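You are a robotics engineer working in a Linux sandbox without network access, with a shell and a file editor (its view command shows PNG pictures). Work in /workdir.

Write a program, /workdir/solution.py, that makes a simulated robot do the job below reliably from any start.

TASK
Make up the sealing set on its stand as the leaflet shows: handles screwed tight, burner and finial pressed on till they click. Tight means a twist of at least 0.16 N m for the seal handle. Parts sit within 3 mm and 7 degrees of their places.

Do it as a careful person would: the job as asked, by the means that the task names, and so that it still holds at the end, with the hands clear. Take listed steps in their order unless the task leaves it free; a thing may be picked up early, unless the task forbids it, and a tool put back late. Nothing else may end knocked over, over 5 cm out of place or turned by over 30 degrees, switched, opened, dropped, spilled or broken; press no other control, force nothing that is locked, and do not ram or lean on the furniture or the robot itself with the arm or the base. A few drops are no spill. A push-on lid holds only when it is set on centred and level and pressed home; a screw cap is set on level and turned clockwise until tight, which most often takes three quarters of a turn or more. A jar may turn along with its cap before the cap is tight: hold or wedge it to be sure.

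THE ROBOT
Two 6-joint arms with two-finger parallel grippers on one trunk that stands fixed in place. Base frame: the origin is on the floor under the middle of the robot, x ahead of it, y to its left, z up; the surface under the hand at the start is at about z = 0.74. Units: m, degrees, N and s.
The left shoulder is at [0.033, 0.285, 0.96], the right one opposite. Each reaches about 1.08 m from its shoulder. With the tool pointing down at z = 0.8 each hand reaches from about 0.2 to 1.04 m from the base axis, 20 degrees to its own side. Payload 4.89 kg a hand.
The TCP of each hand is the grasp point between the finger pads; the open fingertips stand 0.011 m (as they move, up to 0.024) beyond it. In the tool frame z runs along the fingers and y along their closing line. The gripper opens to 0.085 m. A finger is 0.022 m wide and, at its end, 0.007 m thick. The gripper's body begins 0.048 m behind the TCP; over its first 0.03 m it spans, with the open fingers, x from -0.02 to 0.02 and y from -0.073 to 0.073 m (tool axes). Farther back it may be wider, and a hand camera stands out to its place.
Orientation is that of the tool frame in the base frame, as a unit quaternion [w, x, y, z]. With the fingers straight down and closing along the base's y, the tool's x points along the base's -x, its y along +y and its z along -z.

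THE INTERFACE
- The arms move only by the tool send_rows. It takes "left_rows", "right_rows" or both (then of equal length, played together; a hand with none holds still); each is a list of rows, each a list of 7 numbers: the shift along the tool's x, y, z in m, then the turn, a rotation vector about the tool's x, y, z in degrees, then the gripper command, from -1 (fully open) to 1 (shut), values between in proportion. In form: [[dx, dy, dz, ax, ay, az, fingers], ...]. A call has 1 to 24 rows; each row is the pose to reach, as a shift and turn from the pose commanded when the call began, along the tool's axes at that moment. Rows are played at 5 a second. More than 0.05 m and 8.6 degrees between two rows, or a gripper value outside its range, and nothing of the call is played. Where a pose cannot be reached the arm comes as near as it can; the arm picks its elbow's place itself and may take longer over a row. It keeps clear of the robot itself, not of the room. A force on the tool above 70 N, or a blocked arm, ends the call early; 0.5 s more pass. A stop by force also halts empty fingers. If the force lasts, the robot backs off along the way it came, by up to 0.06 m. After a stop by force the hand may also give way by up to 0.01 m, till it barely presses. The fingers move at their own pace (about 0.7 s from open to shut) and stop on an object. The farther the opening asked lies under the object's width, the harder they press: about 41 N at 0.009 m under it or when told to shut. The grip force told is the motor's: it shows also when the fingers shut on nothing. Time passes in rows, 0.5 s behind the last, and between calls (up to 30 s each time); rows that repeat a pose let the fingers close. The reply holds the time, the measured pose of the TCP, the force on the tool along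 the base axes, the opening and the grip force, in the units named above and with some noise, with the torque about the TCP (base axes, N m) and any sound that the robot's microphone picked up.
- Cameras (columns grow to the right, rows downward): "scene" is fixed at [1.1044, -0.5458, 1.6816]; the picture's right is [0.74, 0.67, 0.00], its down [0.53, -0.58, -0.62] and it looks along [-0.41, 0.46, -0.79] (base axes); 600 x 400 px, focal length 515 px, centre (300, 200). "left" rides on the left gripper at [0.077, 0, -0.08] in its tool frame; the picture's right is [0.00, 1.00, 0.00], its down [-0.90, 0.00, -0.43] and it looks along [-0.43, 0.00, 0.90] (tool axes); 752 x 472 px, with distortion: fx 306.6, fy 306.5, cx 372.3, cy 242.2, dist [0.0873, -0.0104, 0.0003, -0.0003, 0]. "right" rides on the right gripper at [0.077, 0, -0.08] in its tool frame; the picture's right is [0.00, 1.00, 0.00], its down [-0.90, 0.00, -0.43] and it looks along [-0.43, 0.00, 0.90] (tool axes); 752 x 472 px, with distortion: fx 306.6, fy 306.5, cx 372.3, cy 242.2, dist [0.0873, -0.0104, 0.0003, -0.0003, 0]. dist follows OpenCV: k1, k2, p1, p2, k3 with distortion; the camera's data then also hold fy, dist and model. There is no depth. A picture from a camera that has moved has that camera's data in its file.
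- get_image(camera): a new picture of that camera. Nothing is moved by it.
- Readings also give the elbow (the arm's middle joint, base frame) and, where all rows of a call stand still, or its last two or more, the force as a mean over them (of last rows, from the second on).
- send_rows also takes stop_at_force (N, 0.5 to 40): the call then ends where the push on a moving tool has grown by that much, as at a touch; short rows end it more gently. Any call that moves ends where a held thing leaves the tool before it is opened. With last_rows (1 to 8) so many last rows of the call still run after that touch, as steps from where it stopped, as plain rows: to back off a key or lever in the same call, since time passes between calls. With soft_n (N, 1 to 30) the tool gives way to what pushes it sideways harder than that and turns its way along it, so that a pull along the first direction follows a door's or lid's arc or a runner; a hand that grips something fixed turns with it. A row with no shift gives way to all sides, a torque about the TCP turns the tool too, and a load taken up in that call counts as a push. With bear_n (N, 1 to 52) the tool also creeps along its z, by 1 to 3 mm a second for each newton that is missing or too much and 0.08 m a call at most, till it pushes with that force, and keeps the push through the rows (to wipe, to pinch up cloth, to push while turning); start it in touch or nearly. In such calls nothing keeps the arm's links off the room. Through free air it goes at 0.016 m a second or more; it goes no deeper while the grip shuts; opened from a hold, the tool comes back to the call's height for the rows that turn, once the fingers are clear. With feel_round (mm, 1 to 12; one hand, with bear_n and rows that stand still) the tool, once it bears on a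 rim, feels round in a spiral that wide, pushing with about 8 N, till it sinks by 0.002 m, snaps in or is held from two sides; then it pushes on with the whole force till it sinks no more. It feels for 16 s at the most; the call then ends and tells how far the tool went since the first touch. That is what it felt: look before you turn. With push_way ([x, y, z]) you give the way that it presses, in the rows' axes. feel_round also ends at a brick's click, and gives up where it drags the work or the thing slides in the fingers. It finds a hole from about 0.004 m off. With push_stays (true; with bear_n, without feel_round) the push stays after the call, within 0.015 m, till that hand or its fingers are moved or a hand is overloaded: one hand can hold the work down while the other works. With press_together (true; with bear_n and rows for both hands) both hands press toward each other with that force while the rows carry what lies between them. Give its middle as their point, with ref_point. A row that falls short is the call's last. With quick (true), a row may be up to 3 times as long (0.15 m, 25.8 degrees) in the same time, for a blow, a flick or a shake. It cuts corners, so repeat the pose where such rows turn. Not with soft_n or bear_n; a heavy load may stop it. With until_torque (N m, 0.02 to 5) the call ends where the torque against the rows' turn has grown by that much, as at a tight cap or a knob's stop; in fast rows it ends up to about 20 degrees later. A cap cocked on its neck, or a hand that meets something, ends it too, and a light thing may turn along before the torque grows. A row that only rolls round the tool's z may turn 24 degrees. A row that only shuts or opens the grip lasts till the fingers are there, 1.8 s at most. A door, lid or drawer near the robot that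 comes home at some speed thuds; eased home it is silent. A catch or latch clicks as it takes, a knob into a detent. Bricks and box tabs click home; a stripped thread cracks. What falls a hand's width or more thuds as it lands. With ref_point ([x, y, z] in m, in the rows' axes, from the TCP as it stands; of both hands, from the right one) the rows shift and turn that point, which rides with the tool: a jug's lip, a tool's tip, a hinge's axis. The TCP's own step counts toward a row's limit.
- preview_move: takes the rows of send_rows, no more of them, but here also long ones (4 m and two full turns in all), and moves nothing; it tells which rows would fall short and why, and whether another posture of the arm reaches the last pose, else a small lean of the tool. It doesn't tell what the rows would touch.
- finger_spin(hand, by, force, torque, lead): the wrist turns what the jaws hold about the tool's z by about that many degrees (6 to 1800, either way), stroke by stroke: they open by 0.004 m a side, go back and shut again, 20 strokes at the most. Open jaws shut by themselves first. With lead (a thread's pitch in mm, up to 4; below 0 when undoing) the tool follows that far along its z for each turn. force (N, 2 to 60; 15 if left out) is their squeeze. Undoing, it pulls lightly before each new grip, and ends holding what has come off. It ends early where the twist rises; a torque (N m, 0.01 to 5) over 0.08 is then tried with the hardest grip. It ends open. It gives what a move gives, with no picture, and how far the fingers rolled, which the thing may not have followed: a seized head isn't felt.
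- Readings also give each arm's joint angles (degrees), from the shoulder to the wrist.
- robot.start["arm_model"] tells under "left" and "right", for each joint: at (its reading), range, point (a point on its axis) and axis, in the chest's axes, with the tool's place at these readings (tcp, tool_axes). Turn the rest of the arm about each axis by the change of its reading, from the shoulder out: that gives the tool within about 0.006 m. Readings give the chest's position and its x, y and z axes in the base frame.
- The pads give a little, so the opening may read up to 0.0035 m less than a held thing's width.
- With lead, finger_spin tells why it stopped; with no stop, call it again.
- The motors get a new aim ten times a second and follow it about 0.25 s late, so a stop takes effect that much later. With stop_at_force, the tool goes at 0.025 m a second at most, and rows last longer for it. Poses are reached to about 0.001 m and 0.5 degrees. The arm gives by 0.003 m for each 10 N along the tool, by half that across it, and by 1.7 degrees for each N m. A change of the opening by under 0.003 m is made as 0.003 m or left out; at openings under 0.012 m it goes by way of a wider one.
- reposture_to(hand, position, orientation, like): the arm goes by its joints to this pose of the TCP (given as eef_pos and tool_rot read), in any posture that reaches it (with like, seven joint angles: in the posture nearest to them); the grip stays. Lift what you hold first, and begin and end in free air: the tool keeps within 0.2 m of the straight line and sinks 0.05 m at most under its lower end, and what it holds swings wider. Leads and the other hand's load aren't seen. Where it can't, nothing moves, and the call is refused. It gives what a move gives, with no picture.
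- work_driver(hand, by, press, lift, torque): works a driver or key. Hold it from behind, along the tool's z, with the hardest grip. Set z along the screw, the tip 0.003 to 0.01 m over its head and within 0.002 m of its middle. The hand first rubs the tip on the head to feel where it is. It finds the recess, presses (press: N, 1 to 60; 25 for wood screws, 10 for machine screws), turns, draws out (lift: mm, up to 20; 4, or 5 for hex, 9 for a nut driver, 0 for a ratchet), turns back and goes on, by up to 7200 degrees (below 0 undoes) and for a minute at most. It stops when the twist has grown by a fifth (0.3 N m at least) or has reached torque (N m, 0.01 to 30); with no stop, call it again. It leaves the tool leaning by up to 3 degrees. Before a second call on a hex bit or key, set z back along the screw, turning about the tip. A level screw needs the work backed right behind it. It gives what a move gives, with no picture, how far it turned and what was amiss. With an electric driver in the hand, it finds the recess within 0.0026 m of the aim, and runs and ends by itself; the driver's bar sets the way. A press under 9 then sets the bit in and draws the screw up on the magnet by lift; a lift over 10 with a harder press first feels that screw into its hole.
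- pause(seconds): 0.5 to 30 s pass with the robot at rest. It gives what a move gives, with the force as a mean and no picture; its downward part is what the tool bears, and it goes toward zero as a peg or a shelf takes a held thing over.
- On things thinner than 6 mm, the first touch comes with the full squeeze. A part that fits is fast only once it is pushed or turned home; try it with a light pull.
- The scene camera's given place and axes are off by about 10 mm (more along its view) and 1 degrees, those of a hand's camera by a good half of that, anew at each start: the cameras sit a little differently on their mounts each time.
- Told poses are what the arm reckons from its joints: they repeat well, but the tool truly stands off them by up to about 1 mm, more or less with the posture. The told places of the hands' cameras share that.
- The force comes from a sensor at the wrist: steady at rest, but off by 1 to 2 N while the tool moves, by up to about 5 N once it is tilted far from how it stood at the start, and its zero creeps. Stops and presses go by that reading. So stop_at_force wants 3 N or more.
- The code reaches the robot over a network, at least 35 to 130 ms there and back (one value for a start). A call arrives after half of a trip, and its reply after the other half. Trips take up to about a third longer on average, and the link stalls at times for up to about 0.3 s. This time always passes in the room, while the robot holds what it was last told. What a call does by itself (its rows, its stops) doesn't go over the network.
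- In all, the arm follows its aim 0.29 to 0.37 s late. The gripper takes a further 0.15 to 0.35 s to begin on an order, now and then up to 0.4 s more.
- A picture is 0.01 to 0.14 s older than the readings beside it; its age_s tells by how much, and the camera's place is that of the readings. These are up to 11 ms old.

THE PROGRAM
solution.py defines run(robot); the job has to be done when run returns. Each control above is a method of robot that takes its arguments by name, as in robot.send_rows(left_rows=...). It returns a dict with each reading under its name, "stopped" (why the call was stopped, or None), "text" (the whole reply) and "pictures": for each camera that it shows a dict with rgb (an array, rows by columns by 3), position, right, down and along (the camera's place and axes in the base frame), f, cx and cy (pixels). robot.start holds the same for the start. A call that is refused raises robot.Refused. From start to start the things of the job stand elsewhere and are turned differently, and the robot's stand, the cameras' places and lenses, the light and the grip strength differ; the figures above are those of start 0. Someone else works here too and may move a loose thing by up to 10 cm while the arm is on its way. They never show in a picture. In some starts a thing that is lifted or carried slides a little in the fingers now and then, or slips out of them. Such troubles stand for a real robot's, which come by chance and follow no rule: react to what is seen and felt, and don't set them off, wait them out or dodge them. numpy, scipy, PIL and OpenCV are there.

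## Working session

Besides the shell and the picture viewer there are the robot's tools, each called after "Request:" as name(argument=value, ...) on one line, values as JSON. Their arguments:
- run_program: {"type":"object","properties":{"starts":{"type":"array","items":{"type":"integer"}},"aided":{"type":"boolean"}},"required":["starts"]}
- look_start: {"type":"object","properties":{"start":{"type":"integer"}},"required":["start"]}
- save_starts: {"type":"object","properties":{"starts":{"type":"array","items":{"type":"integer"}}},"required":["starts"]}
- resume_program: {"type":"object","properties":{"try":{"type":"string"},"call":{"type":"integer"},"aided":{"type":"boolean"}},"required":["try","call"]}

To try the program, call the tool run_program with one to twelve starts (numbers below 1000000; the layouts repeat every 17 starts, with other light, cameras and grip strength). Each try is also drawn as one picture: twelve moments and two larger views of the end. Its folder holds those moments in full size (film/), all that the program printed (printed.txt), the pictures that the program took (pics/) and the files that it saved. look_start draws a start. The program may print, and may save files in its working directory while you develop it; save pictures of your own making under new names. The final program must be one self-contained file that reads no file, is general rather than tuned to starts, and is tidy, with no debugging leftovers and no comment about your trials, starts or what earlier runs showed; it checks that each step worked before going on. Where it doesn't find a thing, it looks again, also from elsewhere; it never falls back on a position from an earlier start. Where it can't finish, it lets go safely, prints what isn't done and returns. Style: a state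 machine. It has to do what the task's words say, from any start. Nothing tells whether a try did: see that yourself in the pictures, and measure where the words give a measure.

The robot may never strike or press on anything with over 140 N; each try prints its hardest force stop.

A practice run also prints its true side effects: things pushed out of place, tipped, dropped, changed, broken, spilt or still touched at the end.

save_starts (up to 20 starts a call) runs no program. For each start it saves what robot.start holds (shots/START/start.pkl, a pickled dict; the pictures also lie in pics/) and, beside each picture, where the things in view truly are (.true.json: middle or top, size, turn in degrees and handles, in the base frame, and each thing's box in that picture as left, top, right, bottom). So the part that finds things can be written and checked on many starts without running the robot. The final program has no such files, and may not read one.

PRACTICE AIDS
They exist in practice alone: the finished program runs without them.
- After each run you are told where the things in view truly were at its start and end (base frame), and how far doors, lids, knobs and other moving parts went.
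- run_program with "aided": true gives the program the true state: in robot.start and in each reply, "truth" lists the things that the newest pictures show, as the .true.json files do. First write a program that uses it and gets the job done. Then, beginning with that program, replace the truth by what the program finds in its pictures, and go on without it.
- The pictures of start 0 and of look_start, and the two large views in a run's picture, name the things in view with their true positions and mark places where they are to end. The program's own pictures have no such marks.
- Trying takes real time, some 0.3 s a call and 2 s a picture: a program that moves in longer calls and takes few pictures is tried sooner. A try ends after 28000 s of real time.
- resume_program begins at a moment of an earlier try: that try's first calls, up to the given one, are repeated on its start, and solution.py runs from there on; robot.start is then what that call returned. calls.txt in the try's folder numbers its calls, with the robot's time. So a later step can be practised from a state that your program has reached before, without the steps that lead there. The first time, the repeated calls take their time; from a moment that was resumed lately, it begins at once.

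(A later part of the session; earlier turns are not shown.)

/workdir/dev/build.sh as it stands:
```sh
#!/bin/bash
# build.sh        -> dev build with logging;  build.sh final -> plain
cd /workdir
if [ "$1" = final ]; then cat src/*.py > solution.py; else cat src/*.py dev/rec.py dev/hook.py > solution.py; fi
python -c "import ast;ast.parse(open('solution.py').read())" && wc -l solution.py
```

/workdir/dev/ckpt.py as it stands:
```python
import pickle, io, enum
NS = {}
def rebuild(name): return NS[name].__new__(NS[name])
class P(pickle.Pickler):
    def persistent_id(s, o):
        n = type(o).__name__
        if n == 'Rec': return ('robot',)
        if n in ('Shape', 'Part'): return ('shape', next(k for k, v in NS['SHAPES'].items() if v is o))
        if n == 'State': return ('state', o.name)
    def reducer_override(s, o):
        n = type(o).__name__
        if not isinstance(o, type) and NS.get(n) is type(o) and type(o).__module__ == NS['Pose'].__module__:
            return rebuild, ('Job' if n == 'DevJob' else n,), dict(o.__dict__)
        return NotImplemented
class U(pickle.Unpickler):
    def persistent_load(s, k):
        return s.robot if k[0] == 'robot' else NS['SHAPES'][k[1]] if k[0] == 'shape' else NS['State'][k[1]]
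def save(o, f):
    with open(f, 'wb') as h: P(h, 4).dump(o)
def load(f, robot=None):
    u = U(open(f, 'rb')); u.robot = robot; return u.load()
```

```bash
cd /workdir && cat dev/hook.py dev/sh.sh dev/ck.py; dev/build.sh
```

```text
# ---- dev hook
import sys, os, json, traceback
sys.path.insert(0, '/workdir/dev')
import ckpt
ckpt.NS = globals()
def _pp(p): return f'{p.p * 1000} tilt {angle_between(p.R[:, 2], Z):.1f} az {bearing(p.R[:, 2]):.0f} yaw {bearing(p.R[:, 0]):.1f}'
def _wrap(owner, name, say):
    f = getattr(owner, name) if owner else globals()[name]
    def g(*a, **k):
        t0 = time.process_time(); before = [x.pose for x in a if isinstance(x, Thing)]
        r = f(*a, **k)
        m = say(r, before, *a, **k)
        if m: log(f'   {name} {time.process_time() - t0:.1f}s:', m)
        return r
    if owner: setattr(owner, name, g)
    else: globals()[name] = g
_quiet = [0]
def _search(self, *a, _f=World.search, **k):
    _quiet[0] = 1; t0 = time.process_time(); n = len(self.loose); r = _f(self, *a, **k); _quiet[0] = 0
    log(f'   search {time.process_time() - t0:.1f}s missing', dict(self.missing()))
    for t in self.loose[n:]: log('      ', t.kind, _pp(t.pose))
    return r
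World.search = _search
_wrap(World, 'settle', lambda r, b, w, part, *a, **k: None if _quiet[0] else f'{part.kind} like {r if r is None else round(r, 2)} d={(part.pose.p - b[0].p) * 1000} tilt {part.tilt:.0f}')
_wrap(World, 'fit_seated', lambda r, b, w, part, *a, **k: f'{part.kind} like {r if r is None else round(r, 2)} d={(part.pose.p - b[0].p) * 1000} at {w.stand.pose.into(part.pose.p) * 1000}')
_wrap(World, 'refit_stand', lambda r, b, w, *a: f'{r} {_pp(w.stand.pose)}')
_wrap(World, 'find_tray', lambda r, b, w, kind, *a: f'{kind} {r} {_pp(w.fixtures[kind].pose) if kind in w.fixtures else None}')
_wrap(World, 'find_leaflet', lambda r, b, w, *a: _pp(w.fixtures['leaflet'].pose))
_wrap(None, 'calibrate', lambda r, b, stand, views: f'{r} {views[0].camera.mount} {_pp(stand.pose)} wood {views[0].camera.wood}')
_wrap(None, 'fit_held', lambda r, b, part, held, view, others, *a: f'd={(r.out(part.shape.middle) - held.out(part.shape.middle)) * 1000} turn={Rotation.from_matrix(r.R @ held.R.T).as_rotvec(degrees=True)} sup={support([trace(view, part, others, 1.5)], part.pose)}')
def _move(m, *a):
    if m is None: return "None"
    tip = m.grasp.tool.out(Z * fingertip(m.grasp.width)) * 1000
    return f'{m.hand.side} cost {m.cost:.1f} pitch {angle_between(m.grasp.tool.R[:, 2], -Z):.0f} tip {tip} open {m.grasp.opening * 1000:.1f} final {m.final} pick {_pp(m.pick)} goal {_pp(m.goal)}'
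for _n in ('plan_step', 'plan_aside', 'plan_fastening'): _wrap(None, _n, _move)
_print = print
def print(*a, **k):
    if 'file' in k or not (CONF.get('drop') and ', ' in str(a[0]) and ': the' in str(a[0])): _print(*a, **k)
    if 'file' not in k: log('!!!', *a)
CONF = json.load(open('/workdir/dev/conf.json'))
class DevJob(Job):
    def __getattribute__(self, name):
        f = object.__getattribute__(self, name)
        if name.upper() in State.__members__ and sys._getframe(1).f_code.co_name == 'run':
            def g():
                n = self.robot.n
                log(f'== {name.upper()} [{self.step.name if self.step else ""}] after call {n}')
                if not os.path.exists(f'ck{n:04d}.pkl'): ckpt.save((name, dict(self.__dict__)), f'ck{n:04d}.pkl')
                if self.step and CONF.get('until') and self.step.name.startswith(CONF['until']): raise SystemExit
                if self.robot.last['time_s'] > CONF.get('cap', 2200): raise SystemExit
                return f()
            return g
        return f
def run(robot):
    rec = Rec(robot)
    if 'scene' in robot.start.get('pictures', {}): pickle.dump(dict(robot.start), open('start.pkl', 'wb'))
    job = DevJob.__new__(DevJob)
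    try:
        if robot.start.get('time_s', 0) > 0:
            name, job.__dict__ = ckpt.load(CONF['resume'], rec)
            rec.n = int(CONF['resume'][-8:-4])
            job.run(State[name.upper()])
        else:
            job.__init__(rec); job.run()
    except SystemExit: pass
    except Exception: print(traceback.format_exc()[-900:])
    ckpt.save(('end', dict(job.__dict__)), 'ckend.pkl')
    print('time', rec.last['time_s'], 'calls', rec.n)
_wrap(Job, 'lower_to', lambda r, b, j, *a: f'short {r * 1000:.1f} slid {j.slid * 1000:.1f}')
_wrap(Job, 'is_caught', lambda r, b, j: f'{r}')

if CONF.get('drop'):
    _D = {'rng': None, 'armed': False, 'had': set()}
    def _carry(self, _f=Job.carry):
        if _D['rng'] is None: _D['rng'] = np.random.default_rng([CONF.get('seed', 0), int(abs(self.world.stand.pose.p[0]) * 1e6)])
        if self.step.name not in _D['had']:
            _D['had'].add(self.step.name)
            _D['armed'] = _D['rng'].uniform() < CONF['drop'].get(self.step.kind.split()[-1], 0)
        return _f(self)
    Job.carry = _carry
    def _play(self, poses, _f=Hand.play, **o):
        if not (_D['armed'] and o.get('quick')): return _f(self, poses, **o)
        _D['armed'] = False
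        k = min(int(_D['rng'].integers(len(poses))), 20); batch = (poses + poses[-1:] * 4)[:k + 4]
        steps = [self.aim.inverse() @ p for p in batch]
        log('   FORCED DROP at row', k, 'of', len(poses))
        rows = [[*s.p.tolist(), *Rotation.from_matrix(s.R).as_rotvec(degrees=True).tolist(), 1.0 if i < k else float(1 - 2 * (self.opening + .005) / OPEN)] for i, s in enumerate(steps)]
        self.read(self.robot.send_rows(**{self.side + '_rows': rows}, quick=True)); self.lose_aim(); self.rest(1)
        return False
    Hand.play = _play
    def _finish(self, _f=Job.finish):
        st, W = self.step, self.world
        if not st or st.done or self.inspections: return _f(self)
        _f(self); log('!!! SKIPPED', st.name)
        out = [s for s in W.steps if s.place == st.place and not s.done]
        W.steps = [s for s in W.steps if not any(s is o for o in out)]
        return State.CHOOSE
    Job.finish = _finish
sh () 
{ 
    awk -v a="$2" -v b="$3" '$0~a{f=1} f&&$0~b{exit} f' runs/$1/log.txt | awk '/picture/{p=p" "$1;next} /^#/{next} /settle|find_tray|refit_stand|== (CHOOSE|RECOVER|PLAN)/{next} {print $0 (p?"  <"p">":""); p=""}' | cut -c1-${W:-190}
}
"""loads a checkpoint and views of a run with the current src"""
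import sys; sys.path.insert(0,'/workdir/dev')
import lib, ckpt
from lib import *
ckpt.NS = lib.__dict__
class J: pass
def job(run, n):
    fs = sorted(f for f in glob.glob(f'/workdir/runs/{run}/ck[0-9]*.pkl') if int(f[-8:-4]) <= n)
    name, d = ckpt.load(fs[-1]); j = Job.__new__(Job); j.__dict__ = d; j.state = name; return j
def view(run, n, j=None):
    j = j or job(run, n + 12)
    C = {h.side: h.camera for h in j.hands}; C['scene'] = Camera()
    return loadview(f'/workdir/runs/{run}/v{n:04d}.pkl', C)
def label(im, s): cv2.putText(im, str(s), (4, 18), 0, .6, (255, 0, 255), 2); return im
2296 solution.py
```

```bash
cd /workdir && rm -rf dev/src_024 && cp -r src dev/src_024 && df -h . | tail -1
```

```text
/dev/vda        252G   13G   69G  16% /
```

Request:
run_program(starts=[1496,1498,1499,1502,1504,1505,1506,1508,1509,1510,1511,1512])

```text
start 1496: the program ran to its end; ended at 960 s after 459 calls; force stops 0; side effects: none; picture: runs/024_start1496/film.png
truly, at the start (base frame, m): sealing stand middle [0.759, -0.035, 0.777], turned -167.0 degrees; seal die middle [0.786, -0.354, 0.769], turned 94.0 degrees; seal ferrule middle [0.72, -0.352, 0.751], turned 88.0 degrees; seal die middle [0.788, -0.294, 0.769], turned 83.0 degrees; seal ferrule middle [0.706, -0.282, 0.751], turned -107.0 degrees; seal die middle [0.79, -0.234, 0.769], turned 91.0 degrees; seal ferrule middle [0.744, -0.245, 0.751], turned -104.0 degrees; spirit lamp middle [0.685, 0.187, 0.769], turned 176.0 degrees; lamp snuffer middle [0.711, 0.305, 0.758], turned 85.0 degrees; ribbon spool middle [0.798, 0.304, 0.753], turned -4.0 degrees; ribbon spool middle [0.778, 0.176, 0.753], turned 85.0 degrees; wax baton middle [0.64, 0.312, 0.79], turned 85.0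 degrees; wax baton middle [0.633, 0.229, 0.79], turned 85.0 degrees; wax baton middle [0.629, 0.187, 0.79], turned 85.0 degrees; wax baton middle [0.637, 0.271, 0.79], turned 85.0 degrees; seal handle middle [0.652, -0.349, 0.779], turned 88.0 degrees
truly, at the end (base frame, m): sealing stand middle [0.759, -0.035, 0.777], turned -167.0 degrees; seal die middle [0.744, -0.085, 0.778], turned 100.0 degrees; seal ferrule middle [0.743, -0.085, 0.786], turned 98.0 degrees; seal die middle [0.804, -0.071, 0.778], turned 101.0 degrees; seal ferrule middle [0.864, -0.057, 0.786], turned -103.0 degrees; seal die middle [0.864, -0.057, 0.778], turned 101.0 degrees; seal ferrule middle [0.805, -0.071, 0.786], turned -95.0 degrees; spirit lamp middle [0.678, -0.099, 0.778], turned 158.0 degrees; lamp snuffer middle [0.678, -0.098, 0.821], turned 53.0 degrees; ribbon spool middle [0.664, -0.014, 0.776], turned -99.0 degrees; ribbon spool middle [0.663, -0.014, 0.793], turned 79.0 degrees; wax baton middle [0.846, 0.036, 0.799], turned 13.0 degrees; wax baton middle [0.805, 0.027, 0.799], turned -167.0 degrees; wax baton middle [0.763, 0.017, 0.799], turned 103.0 degrees; wax baton middle [0.723, 0.007, 0.799], turned 103.0 degrees; seal handle middle [0.804, -0.071, 0.826], turned -99.0 degrees
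burner, APPROACH: the part is not where it was
The sealing set is made up.
time 959.9 calls 459

start 1498: the program ran to its end; ended at 978 s after 462 calls; force stops 0; side effects: none; picture: runs/024_start1498/film.png
truly, at the start (base frame, m): sealing stand middle [0.723, -0.044, 0.777], turned 73.0 degrees; seal die middle [0.718, -0.375, 0.769], turned 83.0 degrees; seal ferrule middle [0.654, -0.36, 0.751], turned 77.0 degrees; seal die middle [0.731, -0.317, 0.769], turned 72.0 degrees; seal ferrule middle [0.646, -0.293, 0.751], turned -13.0 degrees; seal die middle [0.745, -0.258, 0.769], turned 80.0 degrees; seal ferrule middle [0.68, -0.243, 0.751], turned 77.0 degrees; spirit lamp middle [0.738, 0.157, 0.769], turned -43.0 degrees; lamp snuffer middle [0.778, 0.285, 0.758], turned 77.0 degrees; ribbon spool middle [0.843, 0.216, 0.753], turned 77.0 degrees; ribbon spool middle [0.827, 0.149, 0.753], turned 77.0 degrees; wax baton middle [0.709, 0.302, 0.79], turned 77.0 degrees; wax baton middle [0.691, 0.22, 0.79], turned 77.0 degrees; wax baton middle [0.681, 0.179, 0.79], turned 77.0 degrees; wax baton middle [0.7, 0.261, 0.79], turned 77.0 degrees; seal handle middle [0.587, -0.345, 0.779], turned 77.0 degrees
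truly, at the end (base frame, m): sealing stand middle [0.723, -0.044, 0.777], turned 73.0 degrees; seal die middle [0.652, -0.124, 0.778], turned 70.0 degrees; seal ferrule middle [0.688, -0.005, 0.786], turned 104.0 degrees; seal die middle [0.688, -0.005, 0.778], turned 73.0 degrees; seal ferrule middle [0.652, -0.124, 0.786], turned -3.0 degrees; seal die middle [0.67, -0.065, 0.778], turned 71.0 degrees; seal ferrule middle [0.669, -0.065, 0.786], turned 89.0 degrees; spirit lamp middle [0.71, 0.06, 0.778], turned -45.0 degrees; lamp snuffer middle [0.71, 0.06, 0.821], turned 60.0 degrees; ribbon spool middle [0.79, 0.028, 0.776], turned 75.0 degrees; ribbon spool middle [0.79, 0.029, 0.793], turned 75.0 degrees; wax baton middle [0.741, -0.153, 0.799], turned -17.0 degrees; wax baton middle [0.754, -0.113, 0.799], turned -107.0 degrees; wax baton middle [0.766, -0.074, 0.799], turned -17.0 degrees; wax baton middle [0.778, -0.033, 0.799], turned -17.0 degrees; seal handle middle [0.67, -0.065, 0.826], turned -103.0 degrees
The sealing set is made up.
time 978.2 calls 462

start 1499: the program ran to its end; ended at 1064 s after 482 calls; force stops 0; side effects: none; picture: runs/024_start1499/film.png
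truly, at the start (base frame, m): sealing stand middle [0.75, -0.046, 0.777], turned 75.0 degrees; seal die middle [0.722, -0.369, 0.769], turned 82.0 degrees; seal ferrule middle [0.658, -0.353, 0.751], turned 76.0 degrees; seal die middle [0.736, -0.311, 0.769], turned 71.0 degrees; seal ferrule middle [0.672, -0.27, 0.751], turned -7.0 degrees; seal die middle [0.759, -0.267, 0.769], turned 36.0 degrees; seal ferrule middle [0.704, -0.223, 0.751], turned 144.0 degrees; spirit lamp middle [0.763, 0.158, 0.769], turned 77.0 degrees; lamp snuffer middle [0.79, 0.275, 0.758], turned 77.0 degrees; ribbon spool middle [0.845, 0.262, 0.753], turned -21.0 degrees; ribbon spool middle [0.839, 0.138, 0.753], turned 77.0 degrees; wax baton middle [0.721, 0.291, 0.79], turned 77.0 degrees; wax baton middle [0.702, 0.21, 0.79], turned 77.0 degrees; wax baton middle [0.693, 0.169, 0.79], turned 77.0 degrees; wax baton middle [0.711, 0.25, 0.79], turned 77.0 degrees; seal handle middle [0.592, -0.337, 0.779], turned 76.0 degrees
truly, at the end (base frame, m): sealing stand middle [0.75, -0.046, 0.777], turned 75.0 degrees; seal die middle [0.681, -0.128, 0.778], turned 72.0 degrees; seal ferrule middle [0.697, -0.069, 0.786], turned 79.0 degrees; seal die middle [0.714, -0.009, 0.778], turned -18.0 degrees; seal ferrule middle [0.68, -0.128, 0.786], turned 6.0 degrees; seal die middle [0.697, -0.068, 0.778], turned -18.0 degrees; seal ferrule middle [0.713, -0.009, 0.786], turned 95.0 degrees; spirit lamp middle [0.734, 0.056, 0.778], turned 32.0 degrees; lamp snuffer middle [0.734, 0.055, 0.821], turned 62.0 degrees; ribbon spool middle [0.815, 0.027, 0.776], turned -21.0 degrees; ribbon spool middle [0.814, 0.028, 0.793], turned 77.0 degrees; wax baton middle [0.783, -0.115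, 0.799], turned -105.0 degrees; wax baton middle [0.772, -0.155, 0.799], turned -16.0 degrees; wax baton middle [0.794, -0.074, 0.799], turned 165.0 degrees; wax baton middle [0.806, -0.034, 0.799], turned -15.0 degrees; seal handle middle [0.697, -0.068, 0.826], turned -108.0 degrees
die 3, GRASP: the right arm was stopped on its way
baton 3 (green), INSERT: the part does not go in
baton 3 (green), INSERT: the part has gone off its place
The sealing set is made up.
time 1064.4 calls 482

start 1502: the program ran to its end; ended at 990 s after 447 calls; force stops 0; side effects: none; picture: runs/024_start1502/film.png
truly, at the start (base frame, m): sealing stand middle [0.761, -0.037, 0.777], turned 83.0 degrees; seal die middle [0.755, -0.365, 0.769], turned 85.0 degrees; seal ferrule middle [0.691, -0.352, 0.751], turned 79.0 degrees; seal die middle [0.76, -0.232, 0.769], turned -151.0 degrees; seal ferrule middle [0.702, -0.294, 0.751], turned 79.0 degrees; seal die middle [0.805, -0.233, 0.769], turned -103.0 degrees; seal ferrule middle [0.714, -0.235, 0.751], turned 79.0 degrees; spirit lamp middle [0.772, 0.179, 0.769], turned 79.0 degrees; lamp snuffer middle [0.795, 0.297, 0.758], turned 79.0 degrees; ribbon spool middle [0.949, 0.352, 0.748], turned 33.0 degrees; ribbon spool middle [0.848, 0.162, 0.753], turned 79.0 degrees; wax baton middle [0.725, 0.311, 0.79], turned 79.0 degrees; wax baton middle [0.709, 0.229, 0.79], turned 79.0 degrees; wax baton middle [0.701, 0.187, 0.79], turned 79.0 degrees; wax baton middle [0.717, 0.27, 0.79], turned 79.0 degrees; seal handle middle [0.624, -0.339, 0.779], turned 79.0 degrees
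truly, at the end (base frame, m): sealing stand middle [0.76, -0.038, 0.777], turned 83.0 degrees; seal die middle [0.703, -0.129, 0.778], turned 81.0 degrees; seal ferrule middle [0.718, -0.006, 0.786], turned 99.0 degrees; seal die middle [0.719, -0.006, 0.778], turned 170.0 degrees; seal die middle [0.711, -0.068, 0.778], turned -100.0 degrees; seal ferrule middle [0.711, -0.068, 0.786], turned 99.0 degrees; spirit lamp middle [0.73, 0.061, 0.778], turned 51.0 degrees; lamp snuffer middle [0.731, 0.061, 0.821], turned 56.0 degrees; ribbon spool middle [0.813, 0.044, 0.776], turned -2.0 degrees; ribbon spool middle [0.813, 0.044, 0.793], turned 71.0 degrees; wax baton middle [0.797, -0.144, 0.799], turned -7.0 degrees; wax baton middle [0.802, -0.102, 0.799], turned -98.0 degrees; wax baton middle [0.807, -0.061, 0.799], turned -7.0 degrees; wax baton middle [0.813, -0.018, 0.799], turned -7.0 degrees; seal handle middle [0.711, -0.068, 0.826], turned -107.0 degrees; seal handle middle [0.703, -0.129, 0.826], turned -114.0 degrees
The sealing set is made up.
time 990.1 calls 447

start 1504: the program ran to its end; ended at 939 s after 443 calls; force stops 0; side effects: none; picture: runs/024_start1504/film.png
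truly, at the start (base frame, m): sealing stand middle [0.771, 0.259, 0.777], turned 20.0 degrees; seal die middle [0.858, -0.056, 0.769], turned 111.0 degrees; seal ferrule middle [0.794, -0.073, 0.751], turned 105.0 degrees; seal die middle [0.843, 0.002, 0.769], turned 100.0 degrees; seal ferrule middle [0.779, -0.015, 0.751], turned 105.0 degrees; seal die middle [0.828, 0.06, 0.769], turned 108.0 degrees; seal ferrule middle [0.764, 0.043, 0.751], turned 105.0 degrees; spirit lamp middle [0.637, 0.441, 0.769], turned 105.0 degrees; lamp snuffer middle [0.607, 0.557, 0.758], turned 105.0 degrees; ribbon spool middle [0.724, 0.676, 0.748], turned -126.0 degrees; ribbon spool middle [0.713, 0.459, 0.753], turned 105.0 degrees; wax baton middle [0.538, 0.54, 0.79], turned 105.0 degrees; wax baton middle [0.559, 0.459, 0.79], turned 105.0 degrees; wax baton middle [0.57, 0.418, 0.79], turned 105.0 degrees; wax baton middle [0.549, 0.5, 0.79], turned 105.0 degrees; seal handle middle [0.728, -0.09, 0.779], turned 105.0 degrees
truly, at the end (base frame, m): sealing stand middle [0.771, 0.259, 0.777], turned 20.0 degrees; seal die middle [0.78, 0.31, 0.778], turned -163.0 degrees; seal ferrule middle [0.722, 0.288, 0.786], turned 138.0 degrees; seal die middle [0.722, 0.289, 0.778], turned 107.0 degrees; seal ferrule middle [0.78, 0.31, 0.786], turned 113.0 degrees; seal die middle [0.664, 0.267, 0.778], turned 107.0 degrees; seal ferrule middle [0.663, 0.267, 0.786], turned 114.0 degrees; spirit lamp middle [0.845, 0.331, 0.778], turned 94.0 degrees; lamp snuffer middle [0.845, 0.331, 0.821], turned 79.0 degrees; ribbon spool middle [0.869, 0.249, 0.776], turned -152.0 degrees; ribbon spool middle [0.868, 0.25, 0.793], turned 94.0 degrees; wax baton middle [0.694,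 0.177, 0.799], turned 21.0 degrees; wax baton middle [0.733, 0.191, 0.799], turned 19.0 degrees; wax baton middle [0.773, 0.207, 0.799], turned 109.0 degrees; wax baton middle [0.813, 0.221, 0.799], turned 110.0 degrees; seal handle middle [0.664, 0.267, 0.826], turned -75.0 degrees
The sealing set is made up.
time 939.0 calls 443

start 1505: the program ran to its end; ended at 1425 s after 591 calls; force stops 0; side effects: none; picture: runs/024_start1505/film.png
truly, at the start (base frame, m): sealing stand middle [0.792, 0.134, 0.777], turned -2.0 degrees; seal die middle [0.875, -0.141, 0.769], turned 107.0 degrees; seal ferrule middle [0.81, -0.153, 0.751], turned 101.0 degrees; seal die middle [0.864, -0.082, 0.769], turned 96.0 degrees; seal ferrule middle [0.799, -0.094, 0.751], turned 101.0 degrees; seal die middle [0.853, -0.023, 0.769], turned 104.0 degrees; seal ferrule middle [0.789, -0.035, 0.751], turned 101.0 degrees; spirit lamp middle [0.699, 0.367, 0.769], turned 18.0 degrees; lamp snuffer middle [0.669, 0.489, 0.758], turned 101.0 degrees; ribbon spool middle [0.755, 0.451, 0.753], turned 101.0 degrees; ribbon spool middle [0.768, 0.383, 0.753], turned 101.0 degrees; wax baton middle [0.599, 0.477, 0.79], turned 101.0 degrees; wax baton middle [0.614, 0.394, 0.79], turned 101.0 degrees; wax baton middle [0.622, 0.353, 0.79], turned 101.0 degrees; wax baton middle [0.606, 0.435, 0.79], turned 101.0 degrees; seal handle middle [0.743, -0.166, 0.779], turned 101.0 degrees
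truly, at the end (base frame, m): sealing stand middle [0.793, 0.134, 0.777], turned -2.0 degrees; seal die middle [0.82, 0.178, 0.778], turned 176.0 degrees; seal ferrule middle [0.82, 0.178, 0.786], turned 111.0 degrees; seal die middle [0.758, 0.18, 0.778], turned 86.0 degrees; seal ferrule middle [0.696, 0.182, 0.786], turned 126.0 degrees; seal die middle [0.696, 0.182, 0.778], turned 86.0 degrees; seal ferrule middle [0.758, 0.18, 0.786], turned 97.0 degrees; spirit lamp middle [0.889, 0.174, 0.778], turned 17.0 degrees; lamp snuffer middle [0.888, 0.175, 0.821], turned 84.0 degrees; ribbon spool middle [0.879, 0.089, 0.776], turned 69.0 degrees; ribbon spool middle [0.879, 0.089, 0.793], turned 69.0 degrees; wax baton middle [0.692, 0.087, 0.799], turned -2.0 degrees; wax baton middle [0.733, 0.086, 0.799], turned 178.0 degrees; wax baton middle [0.775, 0.085, 0.799], turned 88.0 degrees; wax baton middle [0.817, 0.083, 0.799], turned 88.0 degrees; seal handle middle [0.758, 0.18, 0.826], turned -38.0 degrees
die 3, INSERT: the part does not go in
die 3, INSERT: the part does not go in
handle 2, CARRY: the left arm was stopped on its way
handle 2, INSERT: the part has slipped out
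handle 3, GRASP: the left arm was stopped on its way
handle 3, CARRY: the left arm was stopped on its way
The sealing set is made up.
time 1424.8 calls 591

start 1506: the program ran to its end; ended at 960 s after 464 calls; force stops 0; side effects: none; picture: runs/024_start1506/film.png
truly, at the start (base frame, m): sealing stand middle [0.695, -0.08, 0.777], turned 83.0 degrees; seal die middle [0.721, -0.41, 0.769], turned 89.0 degrees; seal ferrule middle [0.655, -0.402, 0.751], turned 83.0 degrees; seal die middle [0.728, -0.351, 0.769], turned 78.0 degrees; seal ferrule middle [0.689, -0.316, 0.751], turned -21.0 degrees; seal die middle [0.735, -0.291, 0.769], turned 86.0 degrees; seal ferrule middle [0.791, -0.237, 0.746], turned 87.0 degrees; spirit lamp middle [0.685, 0.126, 0.769], turned 172.0 degrees; lamp snuffer middle [0.714, 0.258, 0.758], turned 82.0 degrees; ribbon spool middle [0.784, 0.195, 0.753], turned 82.0 degrees; ribbon spool middle [0.796, 0.255, 0.753], turned 91.0 degrees; wax baton middle [0.644, 0.269, 0.79], turned 82.0 degrees; wax baton middle [0.632, 0.186, 0.79], turned 82.0 degrees; wax baton middle [0.626, 0.144, 0.79], turned 82.0 degrees; wax baton middle [0.638, 0.227, 0.79], turned 82.0 degrees; seal handle middle [0.588, -0.394, 0.779], turned 83.0 degrees
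truly, at the end (base frame, m): sealing stand middle [0.695, -0.08, 0.777], turned 83.0 degrees; seal die middle [0.654, -0.048, 0.778], turned 80.0 degrees; seal ferrule middle [0.646, -0.111, 0.786], turned 119.0 degrees; seal die middle [0.646, -0.11, 0.778], turned 80.0 degrees; seal ferrule middle [0.638, -0.171, 0.786], turned -16.0 degrees; seal die middle [0.638, -0.171, 0.778], turned 80.0 degrees; seal ferrule middle [0.654, -0.049, 0.786], turned 18.0 degrees; spirit lamp middle [0.664, 0.019, 0.778], turned 180.0 degrees; lamp snuffer middle [0.664, 0.019, 0.821], turned 59.0 degrees; ribbon spool middle [0.749, 0.002, 0.776], turned 31.0 degrees; ribbon spool middle [0.748, 0.003, 0.793], turned -5.0 degrees; wax baton middle [0.732, -0.185, 0.799], turned -7.0 degrees; wax baton middle [0.738, -0.144, 0.799], turned -97.0 degrees; wax baton middle [0.742, -0.102, 0.799], turned -7.0 degrees; wax baton middle [0.747, -0.06, 0.799], turned -7.0 degrees; seal handle middle [0.638, -0.171, 0.826], turned -93.0 degrees
burner, APPROACH: a blue baton nearby is not where it was
The sealing set is made up.
time 959.6 calls 464

start 1508: the program ran to its end; ended at 1186 s after 572 calls; force stops 0; side effects: none; picture: runs/024_start1508/film.png
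truly, at the start (base frame, m): sealing stand middle [0.745, -0.02, 0.777], turned 81.0 degrees; seal die middle [0.761, -0.351, 0.769], turned 87.0 degrees; seal ferrule middle [0.696, -0.341, 0.751], turned 81.0 degrees; seal die middle [0.626, -0.29, 0.769], turned 174.0 degrees; seal ferrule middle [0.844, -0.181, 0.746], turned -9.0 degrees; seal die middle [0.76, -0.233, 0.769], turned 179.0 degrees; seal ferrule middle [0.719, -0.199, 0.751], turned 171.0 degrees; spirit lamp middle [0.744, 0.181, 0.769], turned 83.0 degrees; lamp snuffer middle [0.758, 0.3, 0.758], turned 83.0 degrees; ribbon spool middle [0.881, 0.398, 0.748], turned -129.0 degrees; ribbon spool middle [0.821, 0.17, 0.753], turned 83.0 degrees; wax baton middle [0.687, 0.309, 0.79], turned 83.0 degrees; wax baton middle [0.678, 0.225, 0.79], turned 83.0 degrees; wax baton middle [0.673, 0.184, 0.79], turned 83.0 degrees; wax baton middle [0.682, 0.267, 0.79], turned 83.0 degrees; seal handle middle [0.629, -0.331, 0.779], turned 81.0 degrees
truly, at the end (base frame, m): sealing stand middle [0.745, -0.02, 0.777], turned 81.0 degrees; seal die middle [0.531, 0.214, 0.764], turned -66.0 degrees; seal ferrule middle [0.685, -0.109, 0.786], turned 100.0 degrees; seal die middle [0.685, -0.109, 0.778], turned -100.0 degrees; seal ferrule middle [0.531, 0.215, 0.772], turned -160.0 degrees; seal die middle [0.705, 0.013, 0.778], turned 171.0 degrees; seal ferrule middle [0.704, 0.013, 0.786], turned 118.0 degrees; spirit lamp middle [0.744, 0.181, 0.769], turned 83.0 degrees; lamp snuffer middle [0.758, 0.3, 0.758], turned 83.0 degrees; ribbon spool middle [0.881, 0.398, 0.748], turned -129.0 degrees; ribbon spool middle [0.821, 0.17, 0.753], turned 83.0 degrees; wax baton middle [0.687, 0.309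, 0.79], turned 83.0 degrees; wax baton middle [0.678, 0.225, 0.79], turned 83.0 degrees; wax baton middle [0.673, 0.184, 0.79], turned 83.0 degrees; wax baton middle [0.682, 0.267, 0.79], turned 83.0 degrees; seal handle middle [0.685, -0.109, 0.826], turned -105.0 degrees
handle 2, INSERT: the part does not go in
handle 2, INSERT: the part does not go in
handle 2, SCREW: the handle does not get tight
handle 2, SCREW: the part is not in its place
handle 2, SCREW: the handle is no longer between the fingers
handle 2, SCREW: the part is not in its place
handle 2, SCREW: the handle does not get tight
handle 2, SCREW: the part is not in its place
handle 2, APPROACH: the part is not where it was
handle 2, SCREW: the handle does not get tight
Not done: handle 2, handle 3, lamp, burner, snuffer, green spool, red spool, finial, baton 1 (red), baton 2 (red), baton 3 (green), baton 4 (blue)
time 1185.5 calls 572

start 1509: the program ran to its end; ended at 859 s after 427 calls; force stops 0; side effects: none; picture: runs/024_start1509/film.png
truly, at the start (base frame, m): sealing stand middle [0.741, -0.071, 0.777], turned 93.0 degrees; seal die middle [0.819, -0.393, 0.769], turned 100.0 degrees; seal ferrule middle [0.753, -0.397, 0.751], turned 94.0 degrees; seal die middle [0.815, -0.333, 0.769], turned 89.0 degrees; seal ferrule middle [0.749, -0.337, 0.751], turned 94.0 degrees; seal die middle [0.767, -0.291, 0.769], turned 176.0 degrees; seal ferrule middle [0.725, -0.292, 0.751], turned 144.0 degrees; spirit lamp middle [0.684, 0.129, 0.769], turned 95.0 degrees; lamp snuffer middle [0.675, 0.248, 0.758], turned 95.0 degrees; ribbon spool middle [0.774, 0.352, 0.748], turned -15.0 degrees; ribbon spool middle [0.762, 0.133, 0.753], turned 95.0 degrees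; wax baton middle [0.604, 0.244, 0.79], turned 95.0 degrees; wax baton middle [0.61, 0.16, 0.79], turned 95.0 degrees; wax baton middle [0.614, 0.118, 0.79], turned 95.0 degrees; wax baton middle [0.607, 0.202, 0.79], turned 95.0 degrees; seal handle middle [0.685, -0.402, 0.779], turned 94.0 degrees
truly, at the end (base frame, m): sealing stand middle [0.741, -0.071, 0.777], turned 93.0 degrees; seal die middle [0.695, -0.047, 0.778], turned 91.0 degrees; seal ferrule middle [0.696, -0.047, 0.786], turned 129.0 degrees; seal die middle [0.701, -0.171, 0.778], turned 91.0 degrees; seal die middle [0.698, -0.109, 0.778], turned -179.0 degrees; seal ferrule middle [0.701, -0.172, 0.786], turned 145.0 degrees; spirit lamp middle [0.693, 0.021, 0.778], turned 113.0 degrees; lamp snuffer middle [0.693, 0.02, 0.821], turned 83.0 degrees; ribbon spool middle [0.779, 0.019, 0.776], turned -42.0 degrees; ribbon spool middle [0.778, 0.019, 0.793], turned 84.0 degrees; wax baton middle [0.797, -0.168, 0.799], turned 3.0 degrees; wax baton middle [0.795, -0.126, 0.799], turned 94.0 degrees; wax baton middle [0.792, -0.084, 0.799], turned -177.0 degrees; wax baton middle [0.79, -0.042, 0.799], turned -177.0 degrees; seal handle middle [0.698, -0.109, 0.826], turned -87.0 degrees; seal handle middle [0.695, -0.047, 0.826], turned -89.0 degrees
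The sealing set is made up.
time 859.1 calls 427

start 1510: the program ran to its end; ended at 938 s after 452 calls; force stops 0; side effects: none; picture: runs/024_start1510/film.png
truly, at the start (base frame, m): sealing stand middle [0.746, -0.068, 0.777], turned 90.0 degrees; seal die middle [0.813, -0.393, 0.769], turned 96.0 degrees; seal ferrule middle [0.747, -0.393, 0.751], turned 90.0 degrees; seal die middle [0.813, -0.333, 0.769], turned 85.0 degrees; seal ferrule middle [0.747, -0.333, 0.751], turned 90.0 degrees; seal die middle [0.751, -0.28, 0.769], turned -171.0 degrees; seal ferrule middle [0.634, -0.222, 0.746], turned -7.0 degrees; spirit lamp middle [0.723, 0.144, 0.769], turned 90.0 degrees; lamp snuffer middle [0.723, 0.264, 0.758], turned 90.0 degrees; ribbon spool middle [0.801, 0.211, 0.753], turned 90.0 degrees; ribbon spool middle [0.88, 0.27, 0.748], turned -39.0 degrees; wax baton middle [0.652, 0.265, 0.79], turned 90.0 degrees; wax baton middle [0.652, 0.181, 0.79], turned 90.0 degrees; wax baton middle [0.652, 0.139, 0.79], turned 90.0 degrees; wax baton middle [0.652, 0.223, 0.79], turned 90.0 degrees; seal handle middle [0.68, -0.393, 0.779], turned 90.0 degrees
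truly, at the end (base frame, m): sealing stand middle [0.746, -0.068, 0.777], turned 90.0 degrees; seal die middle [0.701, -0.042, 0.778], turned 88.0 degrees; seal ferrule middle [0.702, -0.104, 0.786], turned 78.0 degrees; seal die middle [0.701, -0.166, 0.778], turned 88.0 degrees; seal ferrule middle [0.701, -0.166, 0.786], turned 105.0 degrees; seal die middle [0.701, -0.104, 0.778], turned 178.0 degrees; seal ferrule middle [0.701, -0.043, 0.786], turned 81.0 degrees; spirit lamp middle [0.703, 0.026, 0.778], turned 106.0 degrees; lamp snuffer middle [0.704, 0.027, 0.821], turned 76.0 degrees; ribbon spool middle [0.788, 0.02, 0.776], turned 75.0 degrees; ribbon spool middle [0.789, 0.02, 0.793], turned -53.0 degrees; wax baton middle [0.796, -0.126, 0.799], turned 90.0 degrees; wax baton middle [0.796, -0.168, 0.799], turned 0.0 degrees; wax baton middle [0.796, -0.084, 0.799], turned -180.0 degrees; wax baton middle [0.795, -0.042, 0.799], turned -180.0 degrees; seal handle middle [0.701, -0.042, 0.826], turned -87.0 degrees
ferrule 1, GRASP: the fingers shut to 0 mm, not on the part
ferrule 2, GRASP: the right arm was stopped on its way
The sealing set is made up.
time 938.2 calls 452

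start 1511: the program ran to its end; ended at 1063 s after 458 calls; force stops 0; side effects: none; picture: runs/024_start1511/film.png
truly, at the start (base frame, m): sealing stand middle [0.806, -0.039, 0.777], turned 7.0 degrees; seal die middle [0.83, -0.397, 0.769], turned 99.0 degrees; seal ferrule middle [0.764, -0.401, 0.751], turned 93.0 degrees; seal die middle [0.827, -0.337, 0.769], turned 88.0 degrees; seal ferrule middle [0.812, -0.269, 0.751], turned -146.0 degrees; seal die middle [0.682, -0.226, 0.764], turned 135.0 degrees; seal ferrule middle [0.759, -0.362, 0.751], turned 45.0 degrees; spirit lamp middle [0.714, 0.135, 0.769], turned 93.0 degrees; lamp snuffer middle [0.708, 0.254, 0.758], turned 93.0 degrees; ribbon spool middle [0.789, 0.206, 0.753], turned 93.0 degrees; ribbon spool middle [0.792, 0.137, 0.753], turned 93.0 degrees; wax baton middle [0.637, 0.252, 0.79], turned 93.0 degrees; wax baton middle [0.642, 0.168, 0.79], turned 93.0 degrees; wax baton middle [0.644, 0.126, 0.79], turned 93.0 degrees; wax baton middle [0.64, 0.21, 0.79], turned 93.0 degrees; seal handle middle [0.696, -0.404, 0.779], turned 93.0 degrees
truly, at the end (base frame, m): sealing stand middle [0.806, -0.039, 0.777], turned 7.0 degrees; seal die middle [0.826, 0.009, 0.778], turned 95.0 degrees; seal ferrule middle [0.702, -0.007, 0.786], turned 157.0 degrees; seal die middle [0.764, 0.001, 0.778], turned 96.0 degrees; seal ferrule middle [0.826, 0.009, 0.786], turned -122.0 degrees; seal die middle [0.703, -0.007, 0.778], turned -175.0 degrees; seal ferrule middle [0.764, 0.001, 0.786], turned 66.0 degrees; spirit lamp middle [0.894, 0.016, 0.778], turned 100.0 degrees; lamp snuffer middle [0.894, 0.016, 0.821], turned 70.0 degrees; ribbon spool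 middle [0.898, -0.07, 0.776], turned 71.0 degrees; ribbon spool middle [0.899, -0.07, 0.793], turned 86.0 degrees; wax baton middle [0.713, -0.101, 0.799], turned 7.0 degrees; wax baton middle [0.755, -0.096, 0.799], turned 8.0 degrees; wax baton middle [0.797, -0.091, 0.799], turned 98.0 degrees; wax baton middle [0.838, -0.086, 0.799], turned 97.0 degrees; seal handle middle [0.764, 0.001, 0.826], turned -67.0 degrees
ferrule 3, GRASP: the fingers shut to 0 mm, not on the part
The sealing set is made up.
time 1062.6 calls 458

start 1512: the program ran to its end; ended at 965 s after 467 calls; force stops 0; side effects: none; picture: runs/024_start1512/film.png
truly, at the start (base frame, m): sealing stand middle [0.709, 0.091, 0.777], turned -170.0 degrees; seal die middle [0.828, -0.224, 0.769], turned 108.0 degrees; seal ferrule middle [0.764, -0.237, 0.751], turned 102.0 degrees; seal die middle [0.694, -0.043, 0.764], turned -129.0 degrees; seal ferrule middle [0.84, -0.04, 0.746], turned -11.0 degrees; seal die middle [0.788, -0.027, 0.764], turned 128.0 degrees; seal ferrule middle [0.729, -0.101, 0.751], turned -171.0 degrees; spirit lamp middle [0.65, 0.212, 0.764], turned -81.0 degrees; lamp snuffer middle [0.609, 0.402, 0.758], turned 102.0 degrees; ribbon spool middle [0.696, 0.366, 0.753], turned 102.0 degrees; ribbon spool middle [0.649, 0.512, 0.748], turned 146.0 degrees; wax baton middle [0.539, 0.388, 0.79], turned 102.0 degrees; wax baton middle [0.556, 0.306, 0.79], turned 102.0 degrees; wax baton middle [0.565, 0.265, 0.79], turned 102.0 degrees; wax baton middle [0.548, 0.347, 0.79], turned 102.0 degrees; seal handle middle [0.697, -0.251, 0.779], turned 102.0 degrees
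truly, at the end (base frame, m): sealing stand middle [0.71, 0.091, 0.777], turned -170.0 degrees; seal die middle [0.692, 0.042, 0.778], turned 98.0 degrees; seal ferrule middle [0.814, 0.065, 0.786], turned 125.0 degrees; seal die middle [0.814, 0.065, 0.778], turned -80.0 degrees; seal ferrule middle [0.753, 0.054, 0.786], turned -46.0 degrees; seal die middle [0.753, 0.053, 0.778], turned -172.0 degrees; seal ferrule middle [0.691, 0.043, 0.786], turned 107.0 degrees; spirit lamp middle [0.626, 0.032, 0.778], turned -116.0 degrees; lamp snuffer middle [0.625, 0.032, 0.821], turned 67.0 degrees; ribbon spool middle [0.615, 0.117, 0.776], turned 82.0 degrees; ribbon spool middle [0.616, 0.117, 0.793], turned 111.0 degrees; wax baton middle [0.758, 0.151, 0.799], turned 10.0 degrees; wax baton middle [0.799, 0.158, 0.799], turned -170.0 degrees; wax baton middle [0.716, 0.144, 0.799], turned 100.0 degrees; wax baton middle [0.676, 0.136, 0.799], turned 100.0 degrees; seal handle middle [0.753, 0.053, 0.826], turned -76.0 degrees
burner, APPROACH: a blue baton nearby is not where it was
The sealing set is made up.
time 964.5 calls 467
```

```bash
cd /workdir && . dev/sh.sh; W=170 sh 024_start1508 'PLAN .handle 1' 'xxxx' | head -110
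```

```text
   plan_step 0.1s: right cost 0.1 pitch 0 tip [ 0.  0. 45.] open 35.1 final True pick [ 628.25 -330.03  745.  ] tilt 0.0 az 0 yaw 0.0 goal [ 685.49 -109.59  799.5 ] tilt 
== APPROACH [handle 1] after call 130
== GRASP [handle 1] after call 132  < #132>
== CARRY [handle 1] after call 136
   fit_held 0.0s: d=[ 0.03 -0.02 -0.51] turn=[ 0.23  0.04 -0.  ] sup=(0.870826244354248, 141)  < #138>
   fit_seated 0.0s: die like None d=[-0.02  0.07  0.  ] at [-97.96  45.16  14.  ]
== INSERT [handle 1] after call 138
   lower_to 0.0s: short 0.3 slid -0.5
== SCREW [handle 1] after call 140
== CHECK [handle 1] after call 169
   fit_seated 0.0s: handle like 0.88 d=[-0.78 -0.37  0.91] at [-98.45  45.88  52.91]  < #170>
   plan_step 0.1s: right cost 0.1 pitch 0 tip [ 0.  0. 45.] open 35.1 final True pick [ 646.75 -212.28  745.  ] tilt 0.0 az 0 yaw 0.0 goal [695.81 -49.12 799.46] tilt 0.0
== APPROACH [handle 2] after call 170
== GRASP [handle 2] after call 172  < #172>
== CARRY [handle 2] after call 176
   fit_held 0.1s: d=[-0.11 -0.06 17.01] turn=[ 0.2   0.02 -0.  ] sup=(0.6785388588905334, 140)  < #178>
   fit_seated 0.0s: die like None d=[0.01 0.15 0.  ] at [-36.65  44.86  14.  ]
== INSERT [handle 2] after call 178
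   lower_to 0.0s: short -5.1 slid 17.0
   lower_to 0.0s: short -5.2 slid 17.0
   lower_to 0.0s: short -6.1 slid 17.0
!!! handle 2, INSERT: the part does not go in
== CARRY [handle 2] after call 188
   fit_held 0.1s: d=[-0.01 -0.12 -2.15] turn=[0.11 0.03 0.  ] sup=(0.6647931933403015, 140)  < #190>
   fit_seated 0.0s: die like None d=[ 0.06 -0.36  0.  ] at [-37.    44.74  14.  ]
== INSERT [handle 2] after call 190
   lower_to 0.0s: short 8.7 slid 14.9
   lower_to 0.0s: short 8.2 slid 14.9
   lower_to 0.0s: short 7.2 slid 14.9
!!! handle 2, INSERT: the part does not go in
   plan_aside 1.4s: right cost 0.0 pitch 0 tip [ 0.  0. 45.] open 35.1 final False pick [ 646.75 -212.28  745.  ] tilt 0.0 az 0 yaw 0.0 goal [565.4  200.27 740.  ] tilt 0
== CARRY [handle 2] after call 198
   fit_held 0.1s: d=[-0.   -0.73 -0.79] turn=[0.03 0.01 0.  ] sup=(0.4879975914955139, 140)  < #200>
== SET_DOWN [handle 2] after call 200
   lower_to 0.0s: short 15.0 slid 14.1
== FIND [handle 2] after call 204
   search 5.0s missing {}  < #206 #208 #210>
       handle [578.58 164.05 750.65] tilt 86.0 az -166 yaw -165.8
   plan_step 21.8s: left cost 10.1 pitch 45 tip [-3.  0. 52.] open 36.7 final False pick [578.58 164.05 750.65] tilt 86.0 az -166 yaw 14.2 goal [545.4  120.27 740.  ] til
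== APPROACH [handle 2] after call 210
== GRASP [handle 2] after call 213  < #213>
== CARRY [handle 2] after call 217
   fit_held 0.0s: d=[ 0.85  0.01 -0.79] turn=[-0.   -0.01 -0.  ] sup=(0.8571428656578064, 56)  < #219>
== SET_DOWN [handle 2] after call 219
   lower_to 0.0s: short 0.7 slid -1.2
== FIND [handle 2] after call 223
   fit_seated 0.0s: handle like 0.0 d=[ 0.06  0.03 -0.04] at [-36.97  44.69  59.46]  < #225 #227 #229>
   search 5.2s missing {}
       handle [545.44 121.07 740.  ] tilt 0.0 az 0 yaw 0.0
   plan_step 0.1s: left cost 0.1 pitch 0 tip [ 0.  0. 45.] open 35.1 final True pick [545.44 121.07 740.  ] tilt 0.0 az 0 yaw -15.0 goal [694.45 -49.45 797.37] tilt 0.0 a
== APPROACH [handle 2] after call 229
== GRASP [handle 2] after call 231  < #231>
== CARRY [handle 2] after call 235
   fit_held 0.0s: d=[-0.13  0.06  0.06] turn=[ 0.65  0.11 -0.  ] sup=(0.918367326259613, 147)  < #237>
   fit_seated 0.0s: die like None d=[ 0.01 -0.24  0.  ] at [-37.24  44.69  14.  ]
== INSERT [handle 2] after call 237
   lower_to 0.1s: short -44.5 slid 0.1
== SCREW [handle 2] after call 257
!!! handle 2, SCREW: the handle does not get tight
== FIND [handle 2] after call 393
   search 0.0s missing {}  < #395 #397 #399>
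== SCREW [handle 2] after call 399
   plan_fastening 0.6s: left cost 0.1 pitch 0 tip [ 0.  0. 45.] open 35.1 final True pick [694.67 -49.5  797.84] tilt 0.0 az 0 yaw 139.1 goal [694.67 -49.5  797.84] tilt 
   fit_seated 0.0s: handle like 0.06 d=[-0.14  0.11  1.76] at [-37.15  44.85  61.26]  < #401>
   fit_seated 0.1s: handle like 0.16 d=[ 0.47  0.13 -0.86] at [-37.04  44.25  58.64]  < #403 #405 #407>
!!! handle 2, SCREW: the part is not in its place
== FIND [handle 2] after call 408
   fit_seated 0.1s: handle like 0.17 d=[ 0.11 -0.1   1.51] at [-37.31  44.57  61.01]  < #410 #412 #414>
   search 173.5s missing {}
       handle [695.92 -25.94 759.11] tilt 24.5 az -94 yaw -95.6
   plan_step 0.1s: left cost 2.8 pitch 0 tip [ 0.  0. 45.] open 35.1 final True pick [695.92 -25.94 759.11] tilt 24.5 az -94 yaw -95.6 goal [694.63 -49.62 797.84] tilt 0.
== APPROACH [handle 2] after call 414
== GRASP [handle 2] after call 416  < #416>
== CARRY [handle 2] after call 420
   fit_held 0.5s: d=[-7.45  0.06 -1.18] turn=[  0.03 -19.39   0.01] sup=(0.5886520743370056, 114)  < #422>
   fit_seated 0.0s: die like None d=[-0.07 -0.43  0.  ] at [-37.67  44.7   14.  ]
== INSERT [handle 2] after call 422
   lower_to 0.1s: short -31.1 slid -0.6
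== SCREW [handle 2] after call 437
!!! handle 2, SCREW: the handle is no longer between the fingers
== FIND [handle 2] after call 444
   search 0.0s missing {}  < #446 #448 #450>
== SCREW [handle 2] after call 450
   plan_fastening 0.6s: left cost 0.1 pitch 0 tip [ 0.  0. 45.] open 35.1 final True pick [694.41 -49.92 797.92] tilt 0.0 az 0 yaw 139.1 goal [694.41 -49.92 797.92] tilt 
   fit_seated 0.0s: handle like 0.0 d=[ 0.04 -0.13 -1.2 ] at [-37.8   44.64  58.3 ]  < #452>
   fit_seated 0.1s: handle like 0.07 d=[-0.29 -0.43 -3.43] at [-38.14  44.92  56.07]  < #454 #456 #458>
!!! handle 2, SCREW: the part is not in its place
== FIND [handle 2] after call 459
   fit_seated 0.1s: handle like 0.05 d=[-0.12  0.62 -0.47] at [-37.08  44.91  59.03]  < #461 #463 #465>
   search 4.5s missing {}
       handle [689.44 -61.68 778.65] tilt 86.0 az -51 yaw -50.9
   plan_step 13.6s: right cost 12.2 pitch 45 tip [ 3.  0. 54.] open 36.7 final False pick [689.44 -61.68 778.65] tilt 86.0 az -51 yaw -50.9 goal [564.55 180.37 740.  ] ti
== APPROACH [handle 2] after call 465
== GRASP [handle 2] after call 468  < #468>
== CARRY [handle 2] after call 472
   fit_held 0.0s: d=[ 0.09 -0.54 -0.45] turn=[ 0.81 -0.1  -0.81] sup=(0.847328245639801, 131)  < #474>
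== SET_DOWN [handle 2] after call 474
   lower_to 0.0s: short 0.4 slid -0.2
== FIND [handle 2] after call 479
   search 4.1s missing {}  < #481 #483 #485>
       handle [566.09 180.85 740.  ] tilt 0.0 az 0 yaw 0.0
   plan_step 0.1s: right cost 0.1 pitch 0 tip [ 0.  0. 45.] open 35.1 final True pick [566.09 180.85 740.  ] tilt 0.0 az 0 yaw 45.0 goal [694.57 -49.95 797.84] tilt 0.0 a
== APPROACH [handle 2] after call 485
== GRASP [handle 2] after call 487  < #487>
== CARRY [handle 2] after call 491
   fit_held 0.0s: d=[ 0.17  0.06 -1.23] turn=[0.2  0.31 0.  ] sup=(0.9337748289108276, 151)  < #493>
   fit_seated 0.0s: die like None d=[ 0.04 -0.1   0.  ] at [-37.77  44.64  14.  ]
== INSERT [handle 2] after call 493
   lower_to 0.1s: short -44.4 slid -1.2
== SCREW [handle 2] after call 513
```

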